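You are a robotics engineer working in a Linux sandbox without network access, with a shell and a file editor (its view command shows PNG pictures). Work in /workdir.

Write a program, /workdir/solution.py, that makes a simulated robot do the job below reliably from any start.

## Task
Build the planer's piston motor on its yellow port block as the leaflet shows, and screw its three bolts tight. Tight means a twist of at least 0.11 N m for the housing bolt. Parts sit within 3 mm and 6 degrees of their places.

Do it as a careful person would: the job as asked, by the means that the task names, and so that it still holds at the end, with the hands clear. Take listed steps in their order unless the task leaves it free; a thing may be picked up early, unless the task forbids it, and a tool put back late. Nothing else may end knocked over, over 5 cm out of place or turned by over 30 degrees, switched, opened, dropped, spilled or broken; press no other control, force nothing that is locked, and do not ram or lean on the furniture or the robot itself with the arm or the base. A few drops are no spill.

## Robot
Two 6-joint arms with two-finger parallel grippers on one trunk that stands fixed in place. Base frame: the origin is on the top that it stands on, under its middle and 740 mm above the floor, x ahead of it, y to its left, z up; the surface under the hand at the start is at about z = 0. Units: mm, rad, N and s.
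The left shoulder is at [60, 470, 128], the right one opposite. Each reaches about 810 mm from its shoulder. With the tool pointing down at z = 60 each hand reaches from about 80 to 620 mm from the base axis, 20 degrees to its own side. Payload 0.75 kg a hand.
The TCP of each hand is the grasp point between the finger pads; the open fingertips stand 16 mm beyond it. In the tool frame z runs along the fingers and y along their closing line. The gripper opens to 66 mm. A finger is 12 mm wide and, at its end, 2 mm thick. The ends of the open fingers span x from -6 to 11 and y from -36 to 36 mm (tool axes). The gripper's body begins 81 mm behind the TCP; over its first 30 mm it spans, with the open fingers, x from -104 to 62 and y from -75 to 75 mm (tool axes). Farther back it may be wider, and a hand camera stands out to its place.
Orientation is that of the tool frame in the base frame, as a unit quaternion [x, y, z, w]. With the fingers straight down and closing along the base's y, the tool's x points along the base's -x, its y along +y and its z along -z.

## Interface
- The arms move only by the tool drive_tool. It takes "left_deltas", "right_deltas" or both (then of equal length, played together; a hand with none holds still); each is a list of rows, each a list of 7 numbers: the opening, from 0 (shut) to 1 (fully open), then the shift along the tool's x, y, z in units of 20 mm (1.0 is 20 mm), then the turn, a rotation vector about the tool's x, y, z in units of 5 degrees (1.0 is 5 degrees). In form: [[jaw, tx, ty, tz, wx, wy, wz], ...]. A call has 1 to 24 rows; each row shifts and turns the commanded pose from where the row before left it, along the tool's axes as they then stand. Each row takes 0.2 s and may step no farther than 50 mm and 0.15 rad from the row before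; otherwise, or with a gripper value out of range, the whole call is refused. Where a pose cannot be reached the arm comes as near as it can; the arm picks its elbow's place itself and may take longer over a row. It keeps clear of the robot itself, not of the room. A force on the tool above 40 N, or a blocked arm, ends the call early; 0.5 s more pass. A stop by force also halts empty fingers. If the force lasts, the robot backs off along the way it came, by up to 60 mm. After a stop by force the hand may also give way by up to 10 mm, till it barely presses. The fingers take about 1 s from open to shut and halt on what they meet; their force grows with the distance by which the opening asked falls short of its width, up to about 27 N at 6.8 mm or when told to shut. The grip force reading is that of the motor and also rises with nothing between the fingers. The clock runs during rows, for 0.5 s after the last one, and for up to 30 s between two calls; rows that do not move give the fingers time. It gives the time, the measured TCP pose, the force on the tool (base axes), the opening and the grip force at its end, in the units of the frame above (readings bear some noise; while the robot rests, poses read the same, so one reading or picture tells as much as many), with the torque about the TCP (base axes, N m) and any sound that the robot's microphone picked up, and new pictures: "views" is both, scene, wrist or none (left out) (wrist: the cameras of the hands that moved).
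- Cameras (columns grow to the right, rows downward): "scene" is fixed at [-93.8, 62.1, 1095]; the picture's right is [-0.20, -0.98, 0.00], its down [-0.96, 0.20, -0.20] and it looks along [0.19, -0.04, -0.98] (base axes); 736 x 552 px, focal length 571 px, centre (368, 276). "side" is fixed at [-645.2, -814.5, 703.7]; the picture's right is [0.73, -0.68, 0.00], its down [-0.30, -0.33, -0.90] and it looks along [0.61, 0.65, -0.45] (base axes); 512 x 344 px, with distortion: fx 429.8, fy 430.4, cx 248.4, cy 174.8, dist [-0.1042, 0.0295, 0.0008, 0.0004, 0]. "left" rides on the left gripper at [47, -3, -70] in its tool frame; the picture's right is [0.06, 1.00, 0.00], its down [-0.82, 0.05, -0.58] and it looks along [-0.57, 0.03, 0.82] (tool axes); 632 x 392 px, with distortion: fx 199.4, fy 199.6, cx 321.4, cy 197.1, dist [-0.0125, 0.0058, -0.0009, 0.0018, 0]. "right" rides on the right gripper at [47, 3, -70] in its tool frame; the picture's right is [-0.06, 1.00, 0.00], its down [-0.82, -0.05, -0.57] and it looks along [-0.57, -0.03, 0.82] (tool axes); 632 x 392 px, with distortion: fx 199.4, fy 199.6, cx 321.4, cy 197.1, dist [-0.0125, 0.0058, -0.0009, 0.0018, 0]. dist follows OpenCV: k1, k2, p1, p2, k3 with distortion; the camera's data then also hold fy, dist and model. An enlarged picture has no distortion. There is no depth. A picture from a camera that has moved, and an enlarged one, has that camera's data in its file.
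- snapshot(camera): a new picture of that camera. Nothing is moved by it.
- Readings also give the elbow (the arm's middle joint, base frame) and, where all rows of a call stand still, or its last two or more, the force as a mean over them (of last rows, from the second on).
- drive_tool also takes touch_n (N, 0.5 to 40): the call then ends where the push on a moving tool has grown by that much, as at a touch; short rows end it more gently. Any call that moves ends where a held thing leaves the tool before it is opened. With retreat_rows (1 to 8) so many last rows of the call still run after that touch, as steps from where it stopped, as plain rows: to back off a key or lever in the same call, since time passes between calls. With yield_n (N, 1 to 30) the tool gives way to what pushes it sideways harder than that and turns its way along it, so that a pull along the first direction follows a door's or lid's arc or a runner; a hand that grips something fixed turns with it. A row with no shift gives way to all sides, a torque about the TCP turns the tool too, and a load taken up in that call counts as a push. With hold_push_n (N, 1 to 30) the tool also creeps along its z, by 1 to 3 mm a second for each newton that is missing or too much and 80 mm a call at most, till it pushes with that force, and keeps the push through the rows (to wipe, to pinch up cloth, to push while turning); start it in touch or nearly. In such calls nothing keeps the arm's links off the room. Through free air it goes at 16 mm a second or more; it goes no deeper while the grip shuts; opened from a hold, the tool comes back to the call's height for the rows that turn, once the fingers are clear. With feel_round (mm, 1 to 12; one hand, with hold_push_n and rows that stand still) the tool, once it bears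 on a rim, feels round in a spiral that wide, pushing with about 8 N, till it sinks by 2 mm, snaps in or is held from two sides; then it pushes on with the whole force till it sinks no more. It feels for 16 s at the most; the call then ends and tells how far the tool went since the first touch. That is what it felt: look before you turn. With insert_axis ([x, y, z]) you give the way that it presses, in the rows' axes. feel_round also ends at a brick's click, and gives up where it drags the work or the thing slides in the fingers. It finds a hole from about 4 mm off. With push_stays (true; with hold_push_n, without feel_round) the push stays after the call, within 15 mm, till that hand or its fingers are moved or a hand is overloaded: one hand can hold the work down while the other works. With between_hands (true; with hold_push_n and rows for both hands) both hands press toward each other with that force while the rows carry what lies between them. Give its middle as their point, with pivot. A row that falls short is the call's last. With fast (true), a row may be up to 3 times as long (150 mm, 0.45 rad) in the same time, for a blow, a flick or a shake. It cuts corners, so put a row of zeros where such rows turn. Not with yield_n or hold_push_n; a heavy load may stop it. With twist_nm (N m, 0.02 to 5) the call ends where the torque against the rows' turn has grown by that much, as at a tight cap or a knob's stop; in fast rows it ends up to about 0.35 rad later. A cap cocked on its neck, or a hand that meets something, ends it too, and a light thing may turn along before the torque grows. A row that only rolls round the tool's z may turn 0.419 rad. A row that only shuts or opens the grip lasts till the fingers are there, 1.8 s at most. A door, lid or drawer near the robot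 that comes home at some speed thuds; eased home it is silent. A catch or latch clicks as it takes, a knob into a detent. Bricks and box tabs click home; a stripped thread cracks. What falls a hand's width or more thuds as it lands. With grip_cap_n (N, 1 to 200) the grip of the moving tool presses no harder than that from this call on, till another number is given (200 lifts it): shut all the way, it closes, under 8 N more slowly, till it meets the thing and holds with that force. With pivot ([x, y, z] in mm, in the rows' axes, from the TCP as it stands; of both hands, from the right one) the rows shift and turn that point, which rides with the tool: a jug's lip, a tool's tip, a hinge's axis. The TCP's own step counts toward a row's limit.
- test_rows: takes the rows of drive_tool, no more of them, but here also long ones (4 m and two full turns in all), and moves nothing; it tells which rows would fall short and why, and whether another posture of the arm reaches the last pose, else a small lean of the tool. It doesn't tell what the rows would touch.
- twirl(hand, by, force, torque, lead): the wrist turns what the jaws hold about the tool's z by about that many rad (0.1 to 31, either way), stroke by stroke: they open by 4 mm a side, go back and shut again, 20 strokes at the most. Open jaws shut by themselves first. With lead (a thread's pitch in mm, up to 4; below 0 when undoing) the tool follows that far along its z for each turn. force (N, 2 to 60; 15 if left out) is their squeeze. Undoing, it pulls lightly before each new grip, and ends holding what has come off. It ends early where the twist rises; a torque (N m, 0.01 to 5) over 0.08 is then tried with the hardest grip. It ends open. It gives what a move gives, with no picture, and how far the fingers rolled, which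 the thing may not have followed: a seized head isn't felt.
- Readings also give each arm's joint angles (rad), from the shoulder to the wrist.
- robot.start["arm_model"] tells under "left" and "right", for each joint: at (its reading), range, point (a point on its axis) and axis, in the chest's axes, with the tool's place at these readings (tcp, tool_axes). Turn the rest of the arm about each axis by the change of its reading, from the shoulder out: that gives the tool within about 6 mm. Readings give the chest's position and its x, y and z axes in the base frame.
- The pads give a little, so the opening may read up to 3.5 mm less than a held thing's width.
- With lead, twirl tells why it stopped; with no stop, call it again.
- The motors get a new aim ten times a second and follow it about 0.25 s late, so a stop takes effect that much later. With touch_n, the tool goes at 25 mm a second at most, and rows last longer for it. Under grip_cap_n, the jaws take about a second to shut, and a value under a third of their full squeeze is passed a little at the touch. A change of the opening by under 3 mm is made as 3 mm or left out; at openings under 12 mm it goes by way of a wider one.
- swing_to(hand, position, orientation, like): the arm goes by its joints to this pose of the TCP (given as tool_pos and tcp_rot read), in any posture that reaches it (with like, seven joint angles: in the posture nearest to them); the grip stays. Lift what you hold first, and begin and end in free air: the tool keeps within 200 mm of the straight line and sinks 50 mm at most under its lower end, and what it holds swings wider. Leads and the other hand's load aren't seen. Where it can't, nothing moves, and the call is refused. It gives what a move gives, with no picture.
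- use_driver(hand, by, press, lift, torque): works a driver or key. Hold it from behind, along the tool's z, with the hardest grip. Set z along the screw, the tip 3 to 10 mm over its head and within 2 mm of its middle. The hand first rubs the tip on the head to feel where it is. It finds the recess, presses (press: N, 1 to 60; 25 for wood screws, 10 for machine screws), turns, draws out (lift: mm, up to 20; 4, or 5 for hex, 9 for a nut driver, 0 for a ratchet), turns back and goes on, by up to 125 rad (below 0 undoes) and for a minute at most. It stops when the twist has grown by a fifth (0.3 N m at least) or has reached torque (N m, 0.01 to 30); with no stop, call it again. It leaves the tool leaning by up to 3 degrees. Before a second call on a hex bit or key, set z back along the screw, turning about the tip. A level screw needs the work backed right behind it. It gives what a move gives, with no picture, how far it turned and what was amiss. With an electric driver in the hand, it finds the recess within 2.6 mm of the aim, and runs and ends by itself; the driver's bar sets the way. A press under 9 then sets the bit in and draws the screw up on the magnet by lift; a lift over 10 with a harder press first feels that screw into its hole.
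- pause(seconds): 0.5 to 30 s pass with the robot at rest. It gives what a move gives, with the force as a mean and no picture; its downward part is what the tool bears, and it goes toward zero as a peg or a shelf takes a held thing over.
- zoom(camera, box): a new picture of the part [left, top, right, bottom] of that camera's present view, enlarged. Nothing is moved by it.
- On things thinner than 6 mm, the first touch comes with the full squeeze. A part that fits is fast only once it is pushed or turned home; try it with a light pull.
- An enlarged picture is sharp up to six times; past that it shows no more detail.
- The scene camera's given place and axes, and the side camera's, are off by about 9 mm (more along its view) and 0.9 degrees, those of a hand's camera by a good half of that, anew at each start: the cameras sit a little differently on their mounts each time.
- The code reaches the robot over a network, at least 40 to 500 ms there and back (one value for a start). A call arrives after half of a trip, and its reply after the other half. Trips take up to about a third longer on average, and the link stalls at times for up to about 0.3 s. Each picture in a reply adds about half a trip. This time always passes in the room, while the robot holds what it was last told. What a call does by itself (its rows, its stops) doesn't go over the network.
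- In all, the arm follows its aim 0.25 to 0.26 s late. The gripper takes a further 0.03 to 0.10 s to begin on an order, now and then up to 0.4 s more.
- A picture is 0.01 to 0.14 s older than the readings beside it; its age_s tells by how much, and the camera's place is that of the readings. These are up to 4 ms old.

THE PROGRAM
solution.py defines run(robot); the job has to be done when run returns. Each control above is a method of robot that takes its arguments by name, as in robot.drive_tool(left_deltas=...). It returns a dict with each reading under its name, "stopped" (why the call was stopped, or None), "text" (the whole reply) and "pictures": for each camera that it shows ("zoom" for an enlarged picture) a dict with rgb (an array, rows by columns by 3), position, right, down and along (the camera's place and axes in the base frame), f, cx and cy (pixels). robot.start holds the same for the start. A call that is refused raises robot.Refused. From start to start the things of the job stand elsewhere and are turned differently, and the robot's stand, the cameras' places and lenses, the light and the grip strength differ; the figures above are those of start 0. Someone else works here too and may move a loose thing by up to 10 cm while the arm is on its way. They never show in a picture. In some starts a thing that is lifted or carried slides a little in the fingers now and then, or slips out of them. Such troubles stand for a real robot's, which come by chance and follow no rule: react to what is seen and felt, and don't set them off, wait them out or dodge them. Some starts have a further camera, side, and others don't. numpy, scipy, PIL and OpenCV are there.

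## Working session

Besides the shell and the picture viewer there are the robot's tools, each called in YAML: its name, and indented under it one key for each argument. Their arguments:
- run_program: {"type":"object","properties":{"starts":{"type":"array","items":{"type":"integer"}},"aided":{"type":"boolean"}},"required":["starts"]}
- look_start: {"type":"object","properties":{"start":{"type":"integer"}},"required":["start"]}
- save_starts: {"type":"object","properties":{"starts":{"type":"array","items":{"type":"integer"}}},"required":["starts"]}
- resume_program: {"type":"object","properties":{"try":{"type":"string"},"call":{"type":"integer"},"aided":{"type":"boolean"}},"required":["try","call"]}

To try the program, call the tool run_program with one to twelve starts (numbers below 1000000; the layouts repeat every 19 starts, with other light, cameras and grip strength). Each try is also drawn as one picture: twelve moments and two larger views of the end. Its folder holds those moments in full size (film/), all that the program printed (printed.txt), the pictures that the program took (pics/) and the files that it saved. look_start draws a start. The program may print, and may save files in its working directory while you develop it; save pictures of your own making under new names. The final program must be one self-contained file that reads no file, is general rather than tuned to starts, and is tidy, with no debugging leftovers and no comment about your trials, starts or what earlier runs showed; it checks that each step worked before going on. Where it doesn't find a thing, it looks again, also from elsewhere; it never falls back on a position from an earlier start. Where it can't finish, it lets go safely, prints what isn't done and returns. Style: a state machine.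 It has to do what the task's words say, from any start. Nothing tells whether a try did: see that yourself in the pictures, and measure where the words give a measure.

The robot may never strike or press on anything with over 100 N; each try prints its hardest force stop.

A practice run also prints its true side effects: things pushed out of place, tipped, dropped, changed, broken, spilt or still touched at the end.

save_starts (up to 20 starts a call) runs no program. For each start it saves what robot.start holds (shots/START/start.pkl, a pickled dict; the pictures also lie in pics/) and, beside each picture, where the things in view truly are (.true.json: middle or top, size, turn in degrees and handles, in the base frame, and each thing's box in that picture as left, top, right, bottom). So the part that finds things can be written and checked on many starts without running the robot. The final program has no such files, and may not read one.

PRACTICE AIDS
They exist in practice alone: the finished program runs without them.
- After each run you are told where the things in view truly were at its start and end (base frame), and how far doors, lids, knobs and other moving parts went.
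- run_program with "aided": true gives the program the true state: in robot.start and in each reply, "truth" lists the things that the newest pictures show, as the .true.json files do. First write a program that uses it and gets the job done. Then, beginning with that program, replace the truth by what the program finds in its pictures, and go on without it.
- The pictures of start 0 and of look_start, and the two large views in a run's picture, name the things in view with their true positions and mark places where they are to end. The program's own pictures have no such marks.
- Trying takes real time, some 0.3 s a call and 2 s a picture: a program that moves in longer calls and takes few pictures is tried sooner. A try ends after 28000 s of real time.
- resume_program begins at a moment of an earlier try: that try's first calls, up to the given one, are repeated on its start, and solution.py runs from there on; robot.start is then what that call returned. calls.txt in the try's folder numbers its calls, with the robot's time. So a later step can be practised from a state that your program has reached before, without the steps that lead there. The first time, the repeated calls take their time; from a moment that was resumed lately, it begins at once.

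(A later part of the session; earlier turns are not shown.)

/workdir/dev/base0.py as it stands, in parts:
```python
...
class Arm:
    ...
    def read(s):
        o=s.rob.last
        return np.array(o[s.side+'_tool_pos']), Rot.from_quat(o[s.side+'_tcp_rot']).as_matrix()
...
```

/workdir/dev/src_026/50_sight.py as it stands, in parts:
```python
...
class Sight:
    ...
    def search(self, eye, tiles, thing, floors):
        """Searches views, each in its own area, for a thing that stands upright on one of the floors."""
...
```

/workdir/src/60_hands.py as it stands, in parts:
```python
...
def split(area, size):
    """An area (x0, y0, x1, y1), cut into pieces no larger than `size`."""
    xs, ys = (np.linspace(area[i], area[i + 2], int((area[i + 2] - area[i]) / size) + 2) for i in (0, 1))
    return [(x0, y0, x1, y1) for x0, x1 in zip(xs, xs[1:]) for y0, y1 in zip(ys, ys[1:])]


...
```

View /workdir/pics/c1.png

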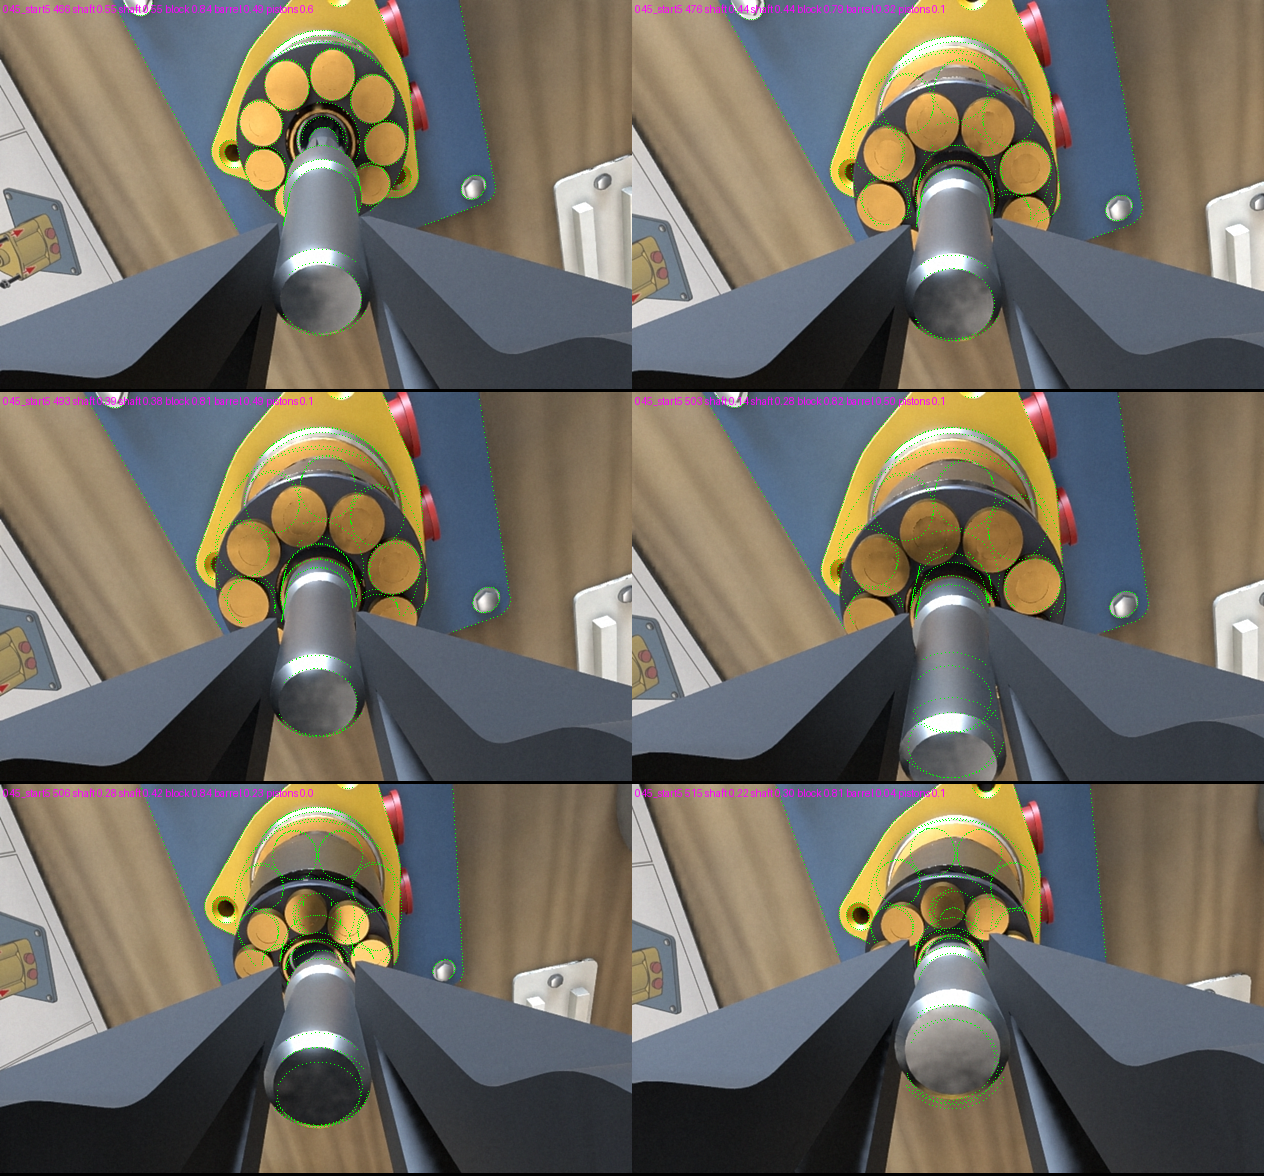

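```bash
cd /workdir; cat > dev/rot1.py <<'E'
import glob,re,sys,os
for f in sorted(glob.glob('/workdir/runs/0[2-9][0-9]_start*/notes.txt')):
    L=open(f).read().split('\n'); on=False; out=[]
    for l in L:
        if 'STATE fit drive shaft' in l: on=True
        elif 'STATE fetch thrust' in l: on=False
        if not on: continue
        m=re.search(r'fit retainer with its pistons f *\d+ sup (\S+) mer \S+ d \[([^\]]*)\] \[([^\]]*)\]',l)
        if m: out.append('(%s %+.0f)'%(m[1],float(m[3].split()[2])))
        m=re.search(r' h (enter|sink) z(7[01]|72|5\d) \[([^\]]*)\]',l)
        if m and (m[1]=='enter' or m[2][0]=='7'): out.append('%s%s:%.1f'%(m[1][0],m[2][0],float(m[3].split()[2])))
        if 'TROUBLE' in l: out.append('TROUBLE')
        if 'DROPPED' in l: out.append('DROP')
    if out: print(f.split('/')[3].replace('_start','/'),' '.join(out)[:230])
E
python3 dev/rot1.py
```

```text
025/12 e5:35.0 s7:7.3 s7:0.1 e7:-12.5 e5:3.8 e5:-5.2 e5:-0.6
025/13 e5:37.7 s7:10.6 s7:1.0 e7:-9.2 e5:7.1 e5:-4.9 e5:-0.7
026/19 e5:40.2 s7:14.4 s7:2.6 e7:-5.8 e5:10.5 e5:-5.0 e5:-0.4
026/21 e5:37.4 s7:10.8 s7:2.8 e7:-7.6 e5:8.7 e5:-5.2 e5:-0.6
026/24 e5:37.9 s7:9.9 s7:1.6 e7:-10.3 e5:6.0 e5:-4.7 e5:-0.2
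026/25 e5:37.0 s7:7.2 s7:-1.6 e7:-10.0 e5:6.3 e5:-4.9 e5:-0.2
026/27 e5:38.9 s7:10.4 s7:1.8 e7:-8.4 e5:7.9 e5:-5.3 e5:-0.9
027/28 (0.69 +0) (0.67 +0) s7:13.4 s7:4.6 (0.64 -0) e7:0.0 e5:16.3 (0.65 -0) e7:0.2 e5:16.5 (0.64 +0) e7:-1.1 e5:15.2 (0.65 -0) e7:2.2 e5:18.5 (0.63 +0) e7:-2.6 e5:13.7 (0.67 +1) e7:0.3 e5:16.6 (0.63 +0) e7:-8.2 (0.60 +0) e5:-4.7 (0.61 -
027/31 (0.69 +1) (0.67 -0) s7:10.0 s7:0.1 (0.61 -0) e7:-0.1 e5:16.2 (0.61 +0) e7:0.8 e5:17.1 (0.61 +0) e7:-1.1 e5:15.2 (0.62 -0) e7:0.8 e5:17.1 (0.60 +0) e7:-7.2 (0.59 -0) e5:-4.8 (0.59 -0) (0.58 +0)
027/32 (0.70 +0) (0.69 -0) s7:9.4 s7:1.6 (0.66 -0) e7:-0.4 e5:15.9 (0.66 +0) e7:0.1 e5:16.4 (0.66 +0) e7:-4.2 (0.63 +1) e5:-3.8 (0.62 +1) (0.61 +0)
027/33 (0.68 +1) (0.65 +0) s7:9.6 s7:0.3 (0.62 +0) e7:0.1 e5:16.4 (0.61 -0) e7:0.5 e5:16.8 (0.60 -0) e7:-1.0 e5:15.3 (0.63 -0) e7:2.5 e5:18.8 (0.60 +0) e7:-7.0 (0.57 +0) e5:-4.9 (0.55 +0) (0.58 -0)
027/34 (0.72 +0) (0.71 +0) s7:11.7 s7:1.4 (0.67 -0) e7:0.2 e5:16.5 (0.68 +0) e7:1.3 e5:17.6 (0.67 -0) e7:-0.9 e5:15.4 (0.67 +0) e7:2.0 e5:18.3 (0.66 -0) e7:-9.9 (0.63 +0) e5:-5.0 (0.63 +0) (0.64 -0)
027/35 (0.69 +0) (0.68 -0) s7:12.3 s7:1.5 (0.63 -0) e7:0.1 e5:16.4 (0.64 -0) e7:0.4 e5:16.7 (0.09 +0) e7:-7.9 (0.12 -1) e5:1.6 e5:5.9 (0.65 +10) e5:-5.2 (0.64 +0) (0.61 -5) (0.62 -5) (0.62 -0)
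028/1 (0.63 +0) (0.62 -0) s7:14.2 s7:3.2 (0.58 -0) e7:-1.0 e5:15.3 (0.57 +0) e7:0.3 e5:16.6 (0.59 +0) e7:-1.8 e5:14.5 (0.57 +0) e7:1.2 e5:17.5 (0.57 -0) e7:-6.7 (0.54 -0) e5:-5.3 (0.52 +0) (0.56 -0)
028/2 DROP TROUBLE (0.70 +0) (0.69 +0) s7:0.3 (0.67 +0) e7:-0.6 e5:15.8 (0.67 -1) e7:-0.6 e5:15.7 (0.69 -0) e7:0.3 e5:16.6 (0.72 +0) e7:-5.9 (0.69 -1) (0.68 -1) (0.62 +0)
028/3 DROP TROUBLE (0.00 +0) TROUBLE (0.00 +0) TROUBLE (0.00 +0) TROUBLE (0.00 +0) TROUBLE (0.00 +0) TROUBLE (0.00 +0) TROUBLE (0.00 +0) TROUBLE (0.00 +0) TROUBLE
028/5 (0.60 -0) (0.58 -0) s7:11.2 s7:3.7 (0.54 +0) e7:-0.6 e5:15.7 (0.52 +0) e7:0.4 e5:16.7 (0.52 +0) e7:-1.9 e5:14.4 (0.53 +0) e7:1.6 e5:17.9 (0.53 -0) e7:-6.2 (0.51 +1) e5:-5.7 (0.49 +0) (0.48 -0)
028/6 DROP TROUBLE TROUBLE TROUBLE TROUBLE TROUBLE TROUBLE TROUBLE TROUBLE TROUBLE
031/1 DROP TROUBLE TROUBLE
037/0 DROP TROUBLE (0.66 -1) (0.63 +0) s7:8.4 s7:-1.4 (0.60 -0) e7:-1.4 e5:14.9 (0.61 -0) e7:-0.3 e5:15.9 (0.61 -0) e7:-6.4 (0.59 -0) (0.57 +0) (0.60 +0)
037/2 DROP TROUBLE TROUBLE TROUBLE TROUBLE TROUBLE
037/3 DROP TROUBLE (0.71 -0) (0.70 +0) s7:10.3 s7:1.2 (0.65 -0) e7:0.8 e5:17.1 (0.64 +0) e7:1.0 e5:17.3 (0.65 +0) e7:-0.3 e5:15.9 (0.64 -0) e7:1.5 e5:17.8 (0.64 +0) e7:-8.4 (0.63 +0) e5:-4.8 (0.63 +0) (0.63 +0)
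037/4 DROP TROUBLE (0.66 +0) (0.67 +0) s7:10.0 s7:0.7 (0.65 +0) e7:-1.2 e5:15.1 (0.64 -0) e7:-10.5 (0.64 -0) e5:-4.3 (0.62 +0) (0.63 -0)
037/5 DROP TROUBLE (0.70 +0) (0.67 +0) s7:9.0 s7:0.7 (0.64 -0) e7:0.6 e5:16.9 (0.62 -0) e7:1.0 e5:17.3 (0.62 +0) e7:-0.5 e5:15.8 (0.62 -0) e7:-0.3 e5:16.0 (0.60 +0) e7:-5.5 (0.59 +1) e5:-4.9 (0.57 -0) (0.60 +0)
040/0 (0.65 +0) (0.62 -0) s7:10.1 s7:0.9 (0.58 -0) e7:0.1 e5:16.4 (0.57 +0) e7:0.5 e5:16.8 (0.58 -0) e7:-1.3 e5:15.0 (0.56 +0) e7:1.4 e5:17.7 (0.59 -0) e7:-7.6 (0.56 +0) e5:2.4 (0.56 +1) (0.55 +11) (0.60 -5) (0.59 -6) (0.60 -0)
040/1 DROP TROUBLE DROP TROUBLE TROUBLE
040/3 (0.67 +1) (0.64 -0) s7:11.2 s7:1.9 (0.60 -0) e7:-0.5 e5:15.8 (0.60 +0) e7:0.8 e5:17.1 (0.59 -0) e7:-1.7 e5:14.6 (0.60 +0) e7:-5.7 (0.19 +2) (0.22 +6) (0.57 +15)
040/4 DROP TROUBLE DROP TROUBLE DROP TROUBLE TROUBLE
040/5 (0.71 -0) (0.71 +0) s7:7.4 s7:1.3 (0.66 -0) e7:-0.1 e5:16.2 (0.64 -0) e7:-0.2 e5:16.1 (0.66 +0) e7:-1.9 e5:14.4 (0.65 -0) e7:1.1 e5:17.4 (0.64 +13) e7:-6.1 (0.59 +0) e5:-3.4 (0.59 -0) (0.60 -11) (0.60 -2) (0.60 -0)
042/10 (0.70 -0) (0.71 +0) DROP TROUBLE (0.65 -0)
042/11 (0.71 -0) (0.70 -0) DROP TROUBLE (0.58 -0)
042/6 (0.72 +0) (0.71 -0) s7:7.2 s7:-0.1 (0.67 -0) e7:-0.3 e5:16.0 (0.66 +0) e7:0.7 e5:17.0 (0.67 +0) e7:-1.0 e5:15.3 (0.64 -0) e7:1.5 e5:17.8 (0.66 +0) e7:-9.0 (0.63 -0) e5:-5.0 (0.60 -0) (0.60 +0)
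042/7 (0.69 +0) (0.69 +0) s7:7.8 s7:-0.2 (0.66 +0) e7:-0.4 e5:15.9 (0.66 -0) e7:0.4 e5:16.7 (0.65 +0) e7:-1.3 e5:15.0 (0.65 +0) e7:1.4 e5:17.7 (0.64 -0) e7:-8.7 (0.63 +0) e5:-4.7 (0.63 +0) (0.61 -0)
042/8 (0.66 +0) (0.65 -0) DROP TROUBLE TROUBLE TROUBLE TROUBLE TROUBLE TROUBLE TROUBLE TROUBLE TROUBLE TROUBLE TROUBLE
042/9 (0.71 +0) (0.70 -0) DROP TROUBLE (0.59 +0)
043/38 (0.69 +0) (0.67 -0) s7:8.2 s7:0.7 (0.62 -0) e7:0.1 e5:16.4 (0.61 +0) e7:0.1 e5:16.4 (0.63 -0) e7:-0.8 e5:15.5 (0.61 +1) e7:0.9 e5:17.2 (0.62 -0) e7:-7.2 (0.60 -0) e5:-4.9 (0.58 +0) (0.57 +0)
043/39 (0.69 -0) (0.69 -0) s7:8.1 s7:0.4 (0.65 -0) e7:-0.4 e5:15.9 (0.65 -0) e7:-0.5 e5:15.8 (0.65 +0) e7:-2.1 e5:14.2 (0.64 +0) e7:1.9 e5:18.2 (0.66 +0) e7:-10.2 (0.64 -0) e5:-4.8 (0.63 +0) (0.63 +0)
043/40 (0.71 -0) (0.71 -0) s7:9.2 s7:0.7 (0.69 -0) e7:-0.5 e5:15.8 (0.67 -0) e7:0.7 e5:17.0 (0.67 +0) e7:-0.9 e5:15.4 (0.68 +1) e7:1.2 e5:17.5 (0.67 +0) e7:-6.2 (0.66 -0) (0.65 +0) (0.64 -0)
043/41 (0.68 +0) (0.66 -0) s7:7.2 s7:0.0 (0.62 +0) e7:-0.7 e5:15.7 (0.62 +0) e7:0.4 e5:16.7 (0.63 -0) e7:-1.3 e5:15.0 (0.60 -0) e7:1.9 e5:18.2 (0.61 +0) e7:-8.9 (0.60 -0) e5:-4.9 (0.58 +0) (0.58 +0)
043/42 (0.66 -0) (0.63 +0) s7:11.0 s7:2.1 (0.60 +0) e7:-0.3 e5:16.0 (0.61 -0) e7:0.2 e5:16.5 (0.57 +0) e7:-2.1 e5:14.2 (0.68 +1) e7:1.7 e5:18.0 (0.66 +0) e7:-1.6 e5:14.7 (0.67 +2) e7:2.2 e5:18.5 (0.67 +0) e7:-9.9 (0.66 -0) e5:-5.0 (0.65 
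043/43 (0.66 -0) (0.63 -0) s7:8.8 s7:1.7 (0.59 +0) e7:1.7 e5:18.0 (0.59 -0) e7:0.7 e5:17.0 (0.58 -0) e7:1.6 e5:17.9 (0.58 -0) e7:-0.9 e5:15.4 (0.59 -0) e7:0.9 e5:17.2 (0.58 -0) e7:-7.9 (0.55 -0) (0.53 -0) (0.52 +0)
043/44 (0.68 +0) (0.68 -0) s7:11.6 s7:3.0 (0.62 +0) e7:1.5 e5:17.8 (0.62 -0) e7:-0.2 e5:16.1 (0.61 -0) e7:1.2 e5:17.5 (0.61 -0) e7:-1.9 e5:14.4 (0.64 +0) e7:1.8 e5:18.1 (0.61 +0) e7:-5.9 (0.59 -0) e5:-4.8 (0.57 -0) (0.58 -0)
043/45 (0.71 +1) (0.69 +0) s7:7.4 s7:2.1 (0.64 +0) e7:1.5 e5:17.8 (0.64 -0) e7:1.0 e5:17.3 (0.65 -0) e7:2.0 e5:18.4 (0.64 -0) e7:-1.0 e5:15.3 (0.67 -2) e7:1.6 e5:17.9 (0.63 -0) e7:-8.7 (0.61 -0) e5:-4.9 (0.59 -0) (0.59 +0)
044/46 (0.68 +0) (0.68 +0) s7:7.5 s7:-1.5 (0.65 -0) e7:-0.9 e5:15.4 (0.66 -0) e7:-7.3 (0.65 +0) e5:-5.0 (0.64 +0) (0.64 +7) (0.64 +3) (0.65 +0) (0.64 -0)
044/47 (0.73 +0) (0.71 -0) s7:11.4 s7:2.8 (0.67 -0) e7:1.1 e5:17.4 (0.66 +0) e7:0.5 e5:16.8 (0.67 -0) e7:1.5 e5:17.8 (0.67 +0) e7:-0.6 e5:15.7 (0.67 -0) e7:0.6 e5:16.9 (0.66 +0) e7:-6.4 (0.65 -0) (0.63 +0) (0.62 +0)
044/8 (0.69 +1) (0.70 -0) DROP TROUBLE (0.63 +0)
044/9 (0.70 +1) (0.70 -0) DROP TROUBLE (0.67 -0)
045/0 (0.70 +1) (0.68 +0) s7:9.1 s7:0.0 (0.65 -0) e7:0.2 e5:16.5 (0.66 +0) e7:0.4 e5:16.7 (0.65 -0) e7:-1.2 e5:15.1 (0.66 +0) e7:1.6 e5:17.9 (0.65 +0) e7:-5.1 (0.62 +0) (0.62 +0) (0.61 +2) (0.60 +2) (0.60 +2) (0.60 +2) (0.62 +0)
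045/1 (0.70 +0) (0.70 -0) s7:7.6 s7:1.3 (0.68 -0) e7:-0.1 e5:16.2 (0.67 -0) e7:1.2 e5:17.5 (0.66 +0) e7:-1.3 e5:15.0 (0.66 -0) e7:1.5 e5:17.8 (0.66 +0) e7:-7.8 (0.63 -0) (0.62 +0) (0.63 +0)
045/10 (0.72 -0) (0.71 -0) s7:8.2 s7:0.4 (0.67 +0) e7:-0.4 e5:15.9 (0.19 -1) e7:-7.2 (0.18 -0) e5:-4.5 (0.18 -0) (0.18 -1)
045/11 (0.71 +0) (0.71 +0) s7:11.8 s7:2.2 (0.70 +0) e7:0.1 e5:16.4 (0.69 +0) e7:0.5 e5:16.8 (0.69 -0) e7:-1.0 e5:15.3 (0.70 -0) e7:2.1 e5:18.4 (0.68 +0) e7:-8.6 (0.68 +0) (0.66 +0) (0.66 -0)
045/2 (0.70 +0) (0.70 +0) s7:7.9 s7:0.4 (0.66 -0) e7:-2.1 e5:14.2 (0.65 +0) e7:-0.7 e5:15.6 (0.66 +0) e7:-7.6 (0.63 +0) e5:-4.9 (0.64 +0) (0.64 +5) (0.65 +4) (0.65 +1) (0.64 -0)
045/3 (0.72 +0) (0.71 +0) s7:7.5 s7:0.2 (0.66 -0) e7:-0.7 e5:15.6 (0.68 +0) e7:0.5 e5:16.8 (0.67 -0) e7:-1.5 e5:14.8 (0.67 -0) e7:1.5 e5:17.8 (0.68 +0) e7:-7.8 (0.65 -0) e5:-5.0 (0.63 +0) (0.67 -0)
045/4 (0.66 -0) (0.63 +0) s7:12.2 s7:2.2 (0.61 +0) e7:-0.1 e5:16.1 (0.63 +0) e7:0.1 e5:16.4 (0.61 +0) e7:-5.7 (0.58 +1) e5:-4.9 (0.58 +0) (0.57 +0)
045/5 (0.70 -0) (0.68 -0) s7:6.0 s7:0.3 (0.14 +2) e7:-3.8 (0.13 +2) e5:-5.0 (0.12 -1) TROUBLE (0.09 -3) (0.11 -4) s7:17.4 TROUBLE TROUBLE TROUBLE TROUBLE TROUBLE TROUBLE TROUBLE TROUBLE TROUBLE TROUBLE TROUBLE
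045/6 (0.73 +0) (0.72 -0) s7:7.2 s7:0.4 (0.69 -0) e7:-0.3 e5:16.0 (0.70 +0) e7:0.3 e5:16.6 (0.71 -0) e7:-1.2 e5:15.1 (0.70 -0) e7:1.7 e5:18.0 (0.69 +0) e7:-4.8 (0.65 +0) e5:-4.9 (0.65 -0) (0.65 +0)
045/7 (0.68 +0) (0.69 -0) s7:8.2 s7:-0.2 (0.66 +0) e7:0.1 e5:16.4 (0.66 +0) e7:0.1 e5:16.4 (0.67 -0) e7:-1.2 e5:15.1 (0.66 +0) e7:1.4 e5:17.7 (0.65 -0) e7:-8.4 (0.65 +0) e5:-5.2 (0.63 +0) (0.62 -0)
045/8 (0.67 +0) (0.65 +0) s7:7.5 s7:-0.2 (0.64 +0) e7:-0.3 e5:16.0 (0.64 -0) e7:0.5 e5:16.8 (0.62 +0) e7:-0.8 e5:15.5 (0.64 -0) e7:1.8 e5:18.1 (0.62 +0) e7:-6.9 (0.59 +0) e5:-2.1 e5:2.3 (0.60 +0) e5:-4.6 (0.57 +0) (0.59 -0)
045/9 (0.71 +1) (0.70 -0) s7:10.9 s7:1.2 (0.66 -0) e7:0.1 e5:16.4 (0.70 +1) e7:0.3 e5:16.6 (0.70 -0) e7:-1.0 e5:15.3 (0.70 +0) e7:1.7 e5:18.0 (0.69 -0) e7:-8.2 (0.67 +0) (0.67 -0) (0.66 +0)
```

```bash
cd /workdir; ls; wc -l src/*; cat build.sh; cat src/70_fitting*
```

```text
__pycache__
build.sh
dev
pics
runs
shots
solution.py
src
start0
   134 src/00_head.py
   147 src/10_shapes.py
    70 src/15_parts.py
   256 src/20_vision.py
    33 src/25_fingers.py
   101 src/30_estimate.py
   304 src/40_arm.py
   216 src/50_sight.py
   319 src/60_hands.py
   186 src/70_fitting.py
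   285 src/80_job.py
  2051 total
#!/bin/bash
# usage: build.sh final | build.sh [experiment.py ...]
cd /workdir
if [ "$1" = final ]; then cat src/*.py > solution.py; else cat src/*.py dev/harness.py "$@" > solution.py; fi
python3 -m py_compile solution.py && wc -l solution.py


# -------------------------------------------------------------------------------------- fitting

SHIFTS = np.c_[np.r_[np.zeros((3, 2)), ring(0.9, 5), ring(1.6, 6)], np.zeros(14)]
TURNS = np.c_[np.zeros((14, 2)), DEG * np.array([0, 4, -4, 8, -8, 12, -12, 16, -16, 20, 2, -2, 6, -6])]
TIGHT = 0.16
PITCH = 1.25


class Level:
    """A point on a thing that the foot of a part has to pass, or to end at.

    The foot is led past it by `depth`. `tries` lists the shifts and turns with which to try again
    where the part is held up there.
    """

    def __init__(self, thing, z, at=AXIS, tries=SHIFTS, depth=6.5):
        self.thing, self.point, self.tries, self.depth = thing, np.array([*at, z], float), tries, depth

    def position(self):
        return apply(self.thing.pose, self.point)


class Step:
    """A part, the narrow places on its way, its seat, and the things to steer by.

    The part ends turned like the thing that bears its seat. It is led until its foot is `end` above
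    the seat, but the fingertips stay `tips` above it. `proof` is the merit of a fit that shows the
    part there; an empty seat has like edges.
    """

    def __init__(self, part, gates, seat, marks, tips=-50.0, end=-3.0):
        self.part, self.gates, self.seat, self.marks = part, gates, seat, marks
        self.tips, self.end = tips, end
        self.proof = 0.55 if part.shape in (PISTON, THRUST) else 0.4
        self.hold, self.origin, self.pickup, self.troubles = None, None, None, 0

    def place(self):
        return upright(*self.seat.position(), yaw_of(self.seat.thing.pose))

    def swap_places(self, other):
        self.gates, self.seat, other.gates, other.seat = other.gates, other.seat, self.gates, self.seat


class Fitter(Hands):
    """Leads held parts through narrow places to their seats, and drives the bolts."""

    def watch(self, step):
        """Looks at the held part and at the things to steer by, which may have been nudged."""
        for mark in step.marks[1:]:
            turn = 0.04 if mark.shape in (ROTOR, HOUSING) else 0.005
            self.estimate.loosen(mark, np.diag(np.square([0.1, 0.1, 0.03, 0.001, 0.001, turn])))
        if max(self.look(self.arm, step.marks, step.marks[1:])) <= SEEN:
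            raise Trouble("the place for the %s is not seen" % step.part.shape.name)

    def over(self, step, level, height, shift=(0, 0, 0)):
        """The tool's pose that holds the part upright, with its foot `height` above a level."""
        foot = level.position() + [*shift[:2], height]
        return upright(*foot, yaw_of(step.place()) + shift[2]) @ inv(self.arm.grip)

    def height(self, step, level):
        return step.part.pose[2, 3] - level.position()[2]

    def lowest(self, step, level):
        """How low the foot may be led, as a height above a level: a little past the seat, if the fingers allow."""
        fingers = hand_points(self.arm.width)
        tips = apply(inv(self.arm.grip), fingers[fingers[:, 2] > 0])[:, 2].min()
        return step.seat.position()[2] - level.position()[2] + max(step.end, step.tips + 0.5 - tips)

    def best_turn(self, step):
        """Of the turns at which the held part looks the same, the one that suits the hand best, as (cost, turn)."""
        arm, place = self.arm, step.place()
        seat, start = raised(place, self.lowest(step, step.seat)), pose(step.gates[0].position() + 30 * UP, place[:3, :3])

        def cost(turn):
            hand = inv(arm.grip @ upright(yaw=turn))
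            return self.crowding(seat @ hand, arm.width + 9, arm.load) + arm.strain(seat @ hand) + arm.strain(start @ hand)
        return min((cost(turn), turn) for turn in np.arange(0, 6.28, arm.load.shape.period or 10 * DEG))

    def sink(self, step, level, height, shift):
        """Lowers the part in short stages, so that it never presses hard where it is held up."""
        start = self.height(step, level)
        for stage in np.linspace(start, height, int(abs(start - height) / 14) + 2)[1:]:
            self.arm.move(self.over(step, level, stage, shift), pace=5, free=False)
            if self.height(step, level) > stage + 6:
                raise Trouble("the %s is held up" % step.part.shape.name)

    def enter(self, step, gate, turn):
        """Lowers the part through a gate; where it is held up, lifts it and aims anew. Gives the turn that did it."""
        arm = self.arm
        slack = [0.6, 0.6, 1.5, 0.012, 0.012, 0.012 if step.part.shape.period else 0.03]
        for shift in gate.tries + turn:
            arm.steer(self.over(step, gate, 2.5, shift), arm.grip[:3, 3], slack)
            self.watch(step)
            arm.steer(self.over(step, gate, 2.5, shift), arm.grip[:3, 3], slack)
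            arm.move(self.over(step, gate, max(-gate.depth, self.lowest(step, gate)), shift), pace=3, free=False)
            if self.height(step, gate) < 3.7 - gate.depth or self.height(step, step.seat) < 2:
                return shift * UP
            arm.move(raised(arm.tool(), 4), free=False)
        raise Trouble("the %s does not go in" % step.part.shape.name)

    def insert(self, step):
        """Carries the part through its gates and down to its seat, or to where it is let slide onto it."""
        turn = np.zeros(3)
        self.travel(self.arm, self.over(step, step.gates[0], 20))
        self.watch(step)
        self.arm.move(self.over(step, step.gates[0], 4), pace=8)
        for gate in step.gates:
            if self.height(step, gate) > 6:
                self.sink(step, gate, 3, turn)
            turn = self.enter(step, gate, turn)
        if step.part.shape is BOLT:
            self.sink(step, step.gates[0], -65, turn)
            self.square_up(step, step.gates[0].thing)
        end = self.lowest(step, step.seat)
        self.sink(step, step.seat, end, turn)
        if end < 3:
            self.watch(step)
            if self.height(step, step.seat) > max(end, 0) + 2.8 or tilt_of(step.part.pose) > 6 * DEG:
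                raise Trouble("the %s does not reach its seat" % step.part.shape.name)

    def square_up(self, step, thing):
        """Turns a thing on the block back into line, by the held part that is stuck in it."""
        for _ in range(9):
            error = wrap(yaw_of(thing.pose) - yaw_of(self.block.pose), thing.shape.period)
            if abs(error) < 2 * DEG:
                return
            turn = self.block.pose @ upright(yaw=np.clip(-error, -0.2, 0.2)) @ inv(self.block.pose)
            self.arm.move(turn @ self.arm.tool(), pace=4, free=False)
            thing.place = turn @ thing.place
            self.watch(step)

    def caught(self, step):
        """Whether a part that was lost over the motor is in its seat or on a gate. If so, it is known again."""
        part, gate = step.part, step.gates[0]
        if gate.thing.shape is HOUSING:
            self.estimate.loosen(gate.thing, np.diag([0, 0, 0, 0, 0, 0.5 ** 2]))
            self.spot(self.overlook(self.block.middle, HOVER, 0, 30), gate.thing, 10, [self.block])
            gate.thing.place = aligned(gate.thing.pose, self.block.pose, HOUSING.period)
        for level in [step.seat] + step.gates[::-1]:
            guess = upright(*gate.position()[:2], level.position()[2], yaw_of(step.place()))
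            if self.confirm(part, guess, step.proof) and distance_across(part.middle, gate.position()) < 10:
                self.things.append(part)
                return True
        return False

    def is_seated(self, step):
        shape, top = step.part.shape, pose(UP * step.part.shape.height)
        error = twist_between(step.place() @ top, step.part.pose @ top)
        turn = wrap(error[5], shape.period) if shape.period and shape is not BOLT else 0
        return max(np.hypot(*error[:2]), abs(error[2])) < 2.8 and max(tilt_of(step.part.pose), abs(turn)) < 5 * DEG

    def on_head(self, bolt, above):
        """The tool's pose over a bolt's head, square to its flats, with the wrist rolled far back."""
        heading = self.arm.bearing(bolt.middle) + 2.2
        heading += wrap(yaw_of(bolt.pose) + 30 * DEG - heading, BOLT.period)
        return pointing_down(apply(bolt.pose, UP * GRIPS[BOLT][0]) + UP * (TIP + above), heading)

    def stroke(self, step):
        """Turns a bolt as far as the wrist goes. Tells whether it stopped and then bore the full twist."""
        arm, bolt = self.arm, step.part
        arm.move(self.on_head(bolt, 11), pace=5)
        self.spot(arm, bolt, 10, step.marks)
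        arm.steer(self.on_head(bolt, 10), TIPS, [1, 1, 2, 0.012, 0.012, 0.06])
        arm.move(self.on_head(bolt, 0.5), pace=5)
        self.pinch(arm, self.on_head(bolt, 0), GRIPS[BOLT][1], 0.06)
        arm.push(-4 * UP)
        start, twists = arm.joints @ arm.chain.rolling, []
        stopped = arm.roll(2.6 - start, 0.25, twist_nm=TIGHT)
        turned = arm.joints @ arm.chain.rolling - start
        if stopped:
            twists = [arm.twist for _ in range(3) if not arm.roll(0.07, 0.1)]
        bolt.place = bolt.place @ upright(z=-PITCH * turned / (2 * np.pi), yaw=-turned)
        self.estimate.loosen(bolt, np.diag(np.square([0.2, 0.2, 0.7, 0, 0, 0.1])))
        arm.relax()
        arm.set_jaw(23)
        arm.move(raised(arm.tool(), 12), pace=6, free=False)
        arm.settle()
        return len(twists) == 3 and np.median(twists) > TIGHT

    def screw(self, step, strokes):
        """Gives a bolt up to so many strokes. Tells whether it got tight."""
        self.arm.jaw = 23 / OPENING
        self.travel(self.arm, self.on_head(step.part, 18))
        return any(self.stroke(step) for _ in range(strokes))
```

```bash
cd /workdir; cat src/80_job*
```

```text
# ------------------------------------------------------------------------------------------ job

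PATIENCE = 10


class Job(Fitter):
    """The state machine. Each state does one piece of the work, checks it, and gives the next state."""

    def __init__(self, robot):
        super().__init__(robot)
        self.rotor = Thing(ROTOR)
        self.pistons = [Thing(PISTON, self.tray) for _ in TRAY_HOLES]
        self.shaft, self.bolts = Thing(SHAFT, self.stand), [Thing(BOLT, self.stand) for _ in BOLT_HOLES]
        self.plates = [Thing(shape) for shape in (VALVE, RETAINER, THRUST)]
        self.loose = [Thing(shape) for shape in (HOUSING, BARREL, GUIDE)]
        self.steps = self.leaflet()
        self.untightened = self.steps[-len(self.bolts):]
        self.rail, self.clearings = Thing(RAIL), []

    def leaflet(self):
        """The steps in the leaflet's order."""
        block, shaft = self.block, self.shaft
        (valve, retainer, thrust), (housing, barrel, guide) = self.plates, self.loose
        return [
            Step(valve, [Level(block, 59)], Level(block, 48), [block], 0),
            Step(barrel, [Level(block, 59)], Level(block, 53), [block]),
            Step(guide, [Level(barrel, 48)], Level(barrel, 40), [block, barrel], 0),
            Step(retainer, [Level(guide, 14)], Level(barrel, 48), [block, barrel, guide], -7),
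            *[Step(piston, [Level(retainer, 4, bore), Level(barrel, 40, bore)], Level(barrel, 7, bore),
                   [block, barrel, retainer], 50) for piston, bore in zip(self.pistons, BORES)],
            Step(shaft, [Level(barrel, 48), Level(barrel, 17.6, tries=TURNS), Level(block, 59)], Level(barrel, 1.3),
                 [block, barrel, self.rotor]),
            Step(thrust, [Level(shaft, 107), Level(shaft, 61.5)], Level(barrel, 56), [block, barrel, shaft], -3),
            Step(housing, [Level(block, 114), Level(block, 89.5), Level(block, 48)], Level(block, 44), [block]),
            *[Step(bolt, [Level(housing, 80, lug, depth=10)], Level(block, 42, lug), [block, housing], 83, 3.5)
              for bolt, lug in zip(self.bolts, LUGS)]]

    @property
    def step(self):
        return (self.steps + self.untightened)[0]

    def like_steps(self):
        """The steps still to do, from the present one on, whose parts are alike."""
        return [step for step in self.steps if step.part.shape is self.step.part.shape]

    def floors(self, thing):
        """The heights of what a thing may rest on."""
        return [0, RAIL_TOP] if thing in self.plates else [0, TRAY.height] if thing.shape in RODS else [0]

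    def run(self, state):
        while state:
            try:
                state = state()
            except (Trouble, self.robot.Refused, np.linalg.LinAlgError) as trouble:
                print("Trouble:", trouble)
                state = self.after_trouble(state, trouble)

    def after_trouble(self, state, trouble):
        if state in (self.give_up, self.finish):
            return self.report
        self.step.troubles += 1
        if self.step.troubles > PATIENCE or isinstance(trouble, Lost):
            return self.give_up
        self.estimate.loosen(self.arm, np.eye(6) * 0.01 ** 2)
        return state if state in (self.survey, self.measure) else self.recover

    def survey(self):
        """Clears the scene camera's view, and finds the fixtures and the loose parts in it."""
        for arm in self.arms:
            self.park(arm)
        whole = [self.tile(self.scene, BENCH, 25)]
        tiles = [self.tile(self.scene, area, 40) for area in split(BENCH, 300)]
        for thing in self.fixtures + self.loose[:2] + self.plates + self.loose[2:]:
            large, floor = thing.shape not in GRIPS, RAIL_TOP if thing in self.plates else 0
            self.forget(thing)
            fit, T = self.find_in_scene(whole if large else tiles, thing.shape, floor)
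            if fit.support > (0.3 if large else 0.42):
                self.expect(thing, T, 40, turn=0.1)
                self.estimate.update(self.scene, thing, fit)
        return self.measure

    def measure(self):
        """Tunes both hands' cameras on the block, places the racks, and finds what is still missing."""
        self.hunt(self.block)
        for arm in self.arms[::-1]:
            self.tune(self.call_arm(arm.chain.points[0]))
            if arm is self.arms[1]:
                self.read_racks()
        for thing in self.loose + self.plates:
            self.hunt(thing)
        places = np.array([plate.middle[:2] for plate in self.plates])
        dx, dy = np.linalg.svd(places - places.mean(axis=0))[2][0]
        self.expect(self.rail, upright(*places.mean(axis=0), 0, np.arctan2(dy, dx)), 3)
        self.clearings = [raised(self.tray.pose, TRAY.height), self.loose[1].pose]
        self.step.troubles = 0
        return self.fetch

    def hunt(self, thing):
        """Finds a thing with the hands, if the scene camera has not shown it."""
        if thing not in self.things:
            self.seek(thing, self.floors(thing))
            floor = min(self.floors(thing), key=lambda z: abs(z - thing.pose[2, 3]))
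            self.expect(thing, upright(*thing.pose[:2, 3], floor, yaw_of(thing.pose)), 10, turn=0.1)

    def tune(self, arm):
        """Finds where a hand's camera sits and how its arm is bent."""
        arm.jaw = 1.0
        for height, turn in ((200, 0), (170, 1.2), (170, -1.2), (150, 0)):
            self.hover(arm, self.block.middle, height, turn)
            if self.calibrate(arm):
                break
        else:
            raise Trouble("the fingers are not seen")
        self.spot(arm, self.block, 50)
        for turn in (0.6, -0.6):
            self.hover(arm, self.block.middle, 145, turn)
            self.spot(arm, self.block, 10)

    def read_racks(self):
        """Places the tray and the stand, and sees from the side at which end of the stand the shaft is."""
        for rack in (self.tray, self.stand):
            self.hunt(rack)
            arm = self.call_arm(rack.middle)
            for turn in (1, 0):
                self.hover(arm, rack.middle, 190, turn)
                self.spot(arm, rack, 25)
        stand = self.stand
        self.hover(arm, stand.middle, 180, wrap(yaw_of(stand.pose), np.pi) - arm.bearing(stand.middle), 100)
        self.spot(arm, stand, 25)
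        view = self.picture(arm, np.r_[stand.corners(), stand.corners() + UP * 80])

        def likeness(T):
            stand.place = T
            for part, hole in zip([self.shaft] + self.bolts + self.pistons, [SHAFT_HOLE] + BOLT_HOLES + TRAY_HOLES):
                self.expect(part, part.rack.pose @ upright(*hole, 4), 0.9, 0.5, 0.02, 0.5 * (part in self.bolts) + 0.01)
            return sum(self.match(arm, view, part).merit for part in (self.shaft, self.bolts[-1]))
        likeness(max([stand.pose, stand.pose @ upright(yaw=np.pi)], key=likeness))
        for bolt in self.bolts:
            self.observe(arm, view, bolt)

    def fetch(self):
        """Takes the next part: a bolt by its flats, a plate on the rail from beside the rail."""
        step, part = self.step, self.step.part
        headings = np.arange(0, 360, 15) * DEG
        if part.shape is BOLT:
            headings = yaw_of(part.pose) + np.arange(30, 360, 60) * DEG
        elif part in self.plates and abs(part.pose[2, 3] - RAIL_TOP) < 6:
            headings = yaw_of(self.rail.pose) + np.array([0, np.pi])
        arm = self.call_arm(part.middle)
        step.hold = self.grasp(arm, part, headings)
        step.origin, step.pickup = part.pose, arm.tool()
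        self.look(arm, [])
        if part.shape in RODS and is_fallen(part.pose) and not step.hold.makeshift:
            self.dangle(arm)
            return self.hang
        arm.move(raised(arm.tool(), 40), pace=8, free=False)
        return self.shift if step.hold.makeshift else self.fit

    def shift(self):
        """Moves a fallen rod to where it can be taken by its top."""
        self.lay_down(self.arm, self.clearings)
        self.step.troubles += 1
        return self.find if self.step.troubles <= PATIENCE else self.give_up

    def hang(self):
        """Brings a rod that was taken from the side in line with the fingers."""
        for lean in (10, 15, 25, 35, 45):
            if abs(slant_of(self.arm.grip)) > 15 * DEG:
                self.straighten(self.arm, lean * DEG)
        if abs(slant_of(self.arm.grip)) > 60 * DEG:
            raise Trouble("the %s does not swing upright" % self.step.part.shape.name)
        return self.fit

    def fit(self):
        """Sets the held part in its place, or in that of a like part where the hand has more room."""
        step, options = self.step, []
        for other in self.like_steps():
            if all(cost > 50 for cost, _, _ in options):
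                options.append((*self.best_turn(other), other))
        _, turn, other = min(options, key=lambda option: option[0])
        step.swap_places(other)
        self.arm.grip = self.arm.grip @ upright(yaw=turn)
        self.insert(step)
        if step.part is self.shaft:
            self.square_up(step, self.rotor)
        self.let_go(self.arm, upright(*step.seat.position(), yaw_of(step.part.pose)))
        return self.check

    def check(self):
        """Makes sure that the part sits where it belongs."""
        step, part, retainer = self.step, self.step.part, self.plates[1]
        self.spot(self.arm, part, 20, step.marks, step.proof)
        if not self.is_seated(step):
            raise Trouble("the %s is not seated" % part.shape.name)
        if part is retainer:
            part.place = aligned(part.pose, step.place(), RETAINER.period)
        if part.shape is PISTON and self.steps[1].part is self.shaft:
            self.forget(retainer, *self.pistons)
            self.expect(self.rotor, retainer.pose, 0.5, 0.5)
        return self.start_thread if part.shape is BOLT else self.advance

    def start_thread(self):
        """Screws a bolt a little way in, so that it pins the housing while the others are set."""
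        self.screw(self.step, 1)
        return self.advance

    def advance(self):
        self.steps.pop(0).troubles = 0
        return self.fetch if self.steps else self.tighten

    def tighten(self):
        """Screws the next bolt down until it bears the twist with its head on the housing."""
        step = self.step
        if not self.screw(step, 12):
            raise Trouble("a bolt does not get tight")
        self.spot(self.arm, step.part, 10, step.marks)
        if self.height(step, step.gates[0]) > -86.5:
            raise Trouble("a bolt sticks before its head is down")
        self.untightened.pop(0)
        return self.tighten if self.untightened else self.finish

    def recover(self):
        """Draws the hand back, and goes on from what it still holds."""
        step, arm, part = self.step, self.arm, self.step.part
        if arm.holds():
            engaged = distance_across(part.pose[:3, 3], step.seat.position()) < 30
            arm.move(raised(arm.tool(), max(10, engaged * (20 - self.height(step, step.gates[0])))), pace=8, free=False)
            if step.hold.makeshift:
                return self.shift
            return self.hang if part.shape in RODS and abs(slant_of(arm.grip)) > 25 * DEG else self.fit
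        if arm.load:
            shift = (part.middle - apply(step.origin, part.shape.middle)) * [1, 1, 0]
            arm.load = None
            self.expect(part, pose(shift) @ step.origin, 3)
        if arm.jaw == 0:
            arm.set_jaw(max(arm.width, GRIPS[part.shape][1]) + 10)
        arm.move(raised(arm.tool(), self.headroom(arm, arm.tool()) - arm.tool()[2, 3] + 5), pace=12, free=False)
        if self.steps:
            return self.find
        self.expect(part, part.pose, 1, 2, 0.01, 0.5)
        return self.tighten

    def find(self):
        """Looks for the part again. A fallen one gets the handiest place, and waits for the like ones to go first."""
        step, part = self.step, self.step.part
        guesses = [part.pose]
        if step.origin is not None and distance_across(step.origin[:3, 3], part.pose[:3, 3]) > 5:
            guesses.append(step.origin)
        if distance_across(part.middle, step.seat.position()) < 60 and self.caught(step):
            return self.check if self.is_seated(step) else self.fetch
        self.seek(part, self.floors(part), guesses)
        if is_fallen(part.pose):
            alike, shoulder = self.like_steps(), self.arm.chain.points[0]
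            step.swap_places(min(alike, key=lambda other: distance_across(other.seat.position(), shoulder)))
            self.steps.insert(len(alike) - 1, self.steps.pop(0))
        return self.fetch

    def give_up(self):
        """Sets a held part down where it came from."""
        step, arm = self.step, self.arm
        if arm.holds():
            self.travel(arm, raised(step.pickup, 45))
            arm.move(step.pickup, pace=5, free=False)
            self.let_go(arm, step.origin)
        return self.finish

    def finish(self):
        self.park(self.arm)
        return self.report

    def report(self):
        if self.steps:
            print("Not fitted:", ", ".join(step.part.shape.name for step in self.steps))
        if self.untightened:
            print("Bolts not tight:", len(self.untightened))
        else:
            print("The motor is built and its bolts are tight.")


def run(robot):
    cv2.setNumThreads(1)
    job = Job(robot)
    job.run(job.survey)
```

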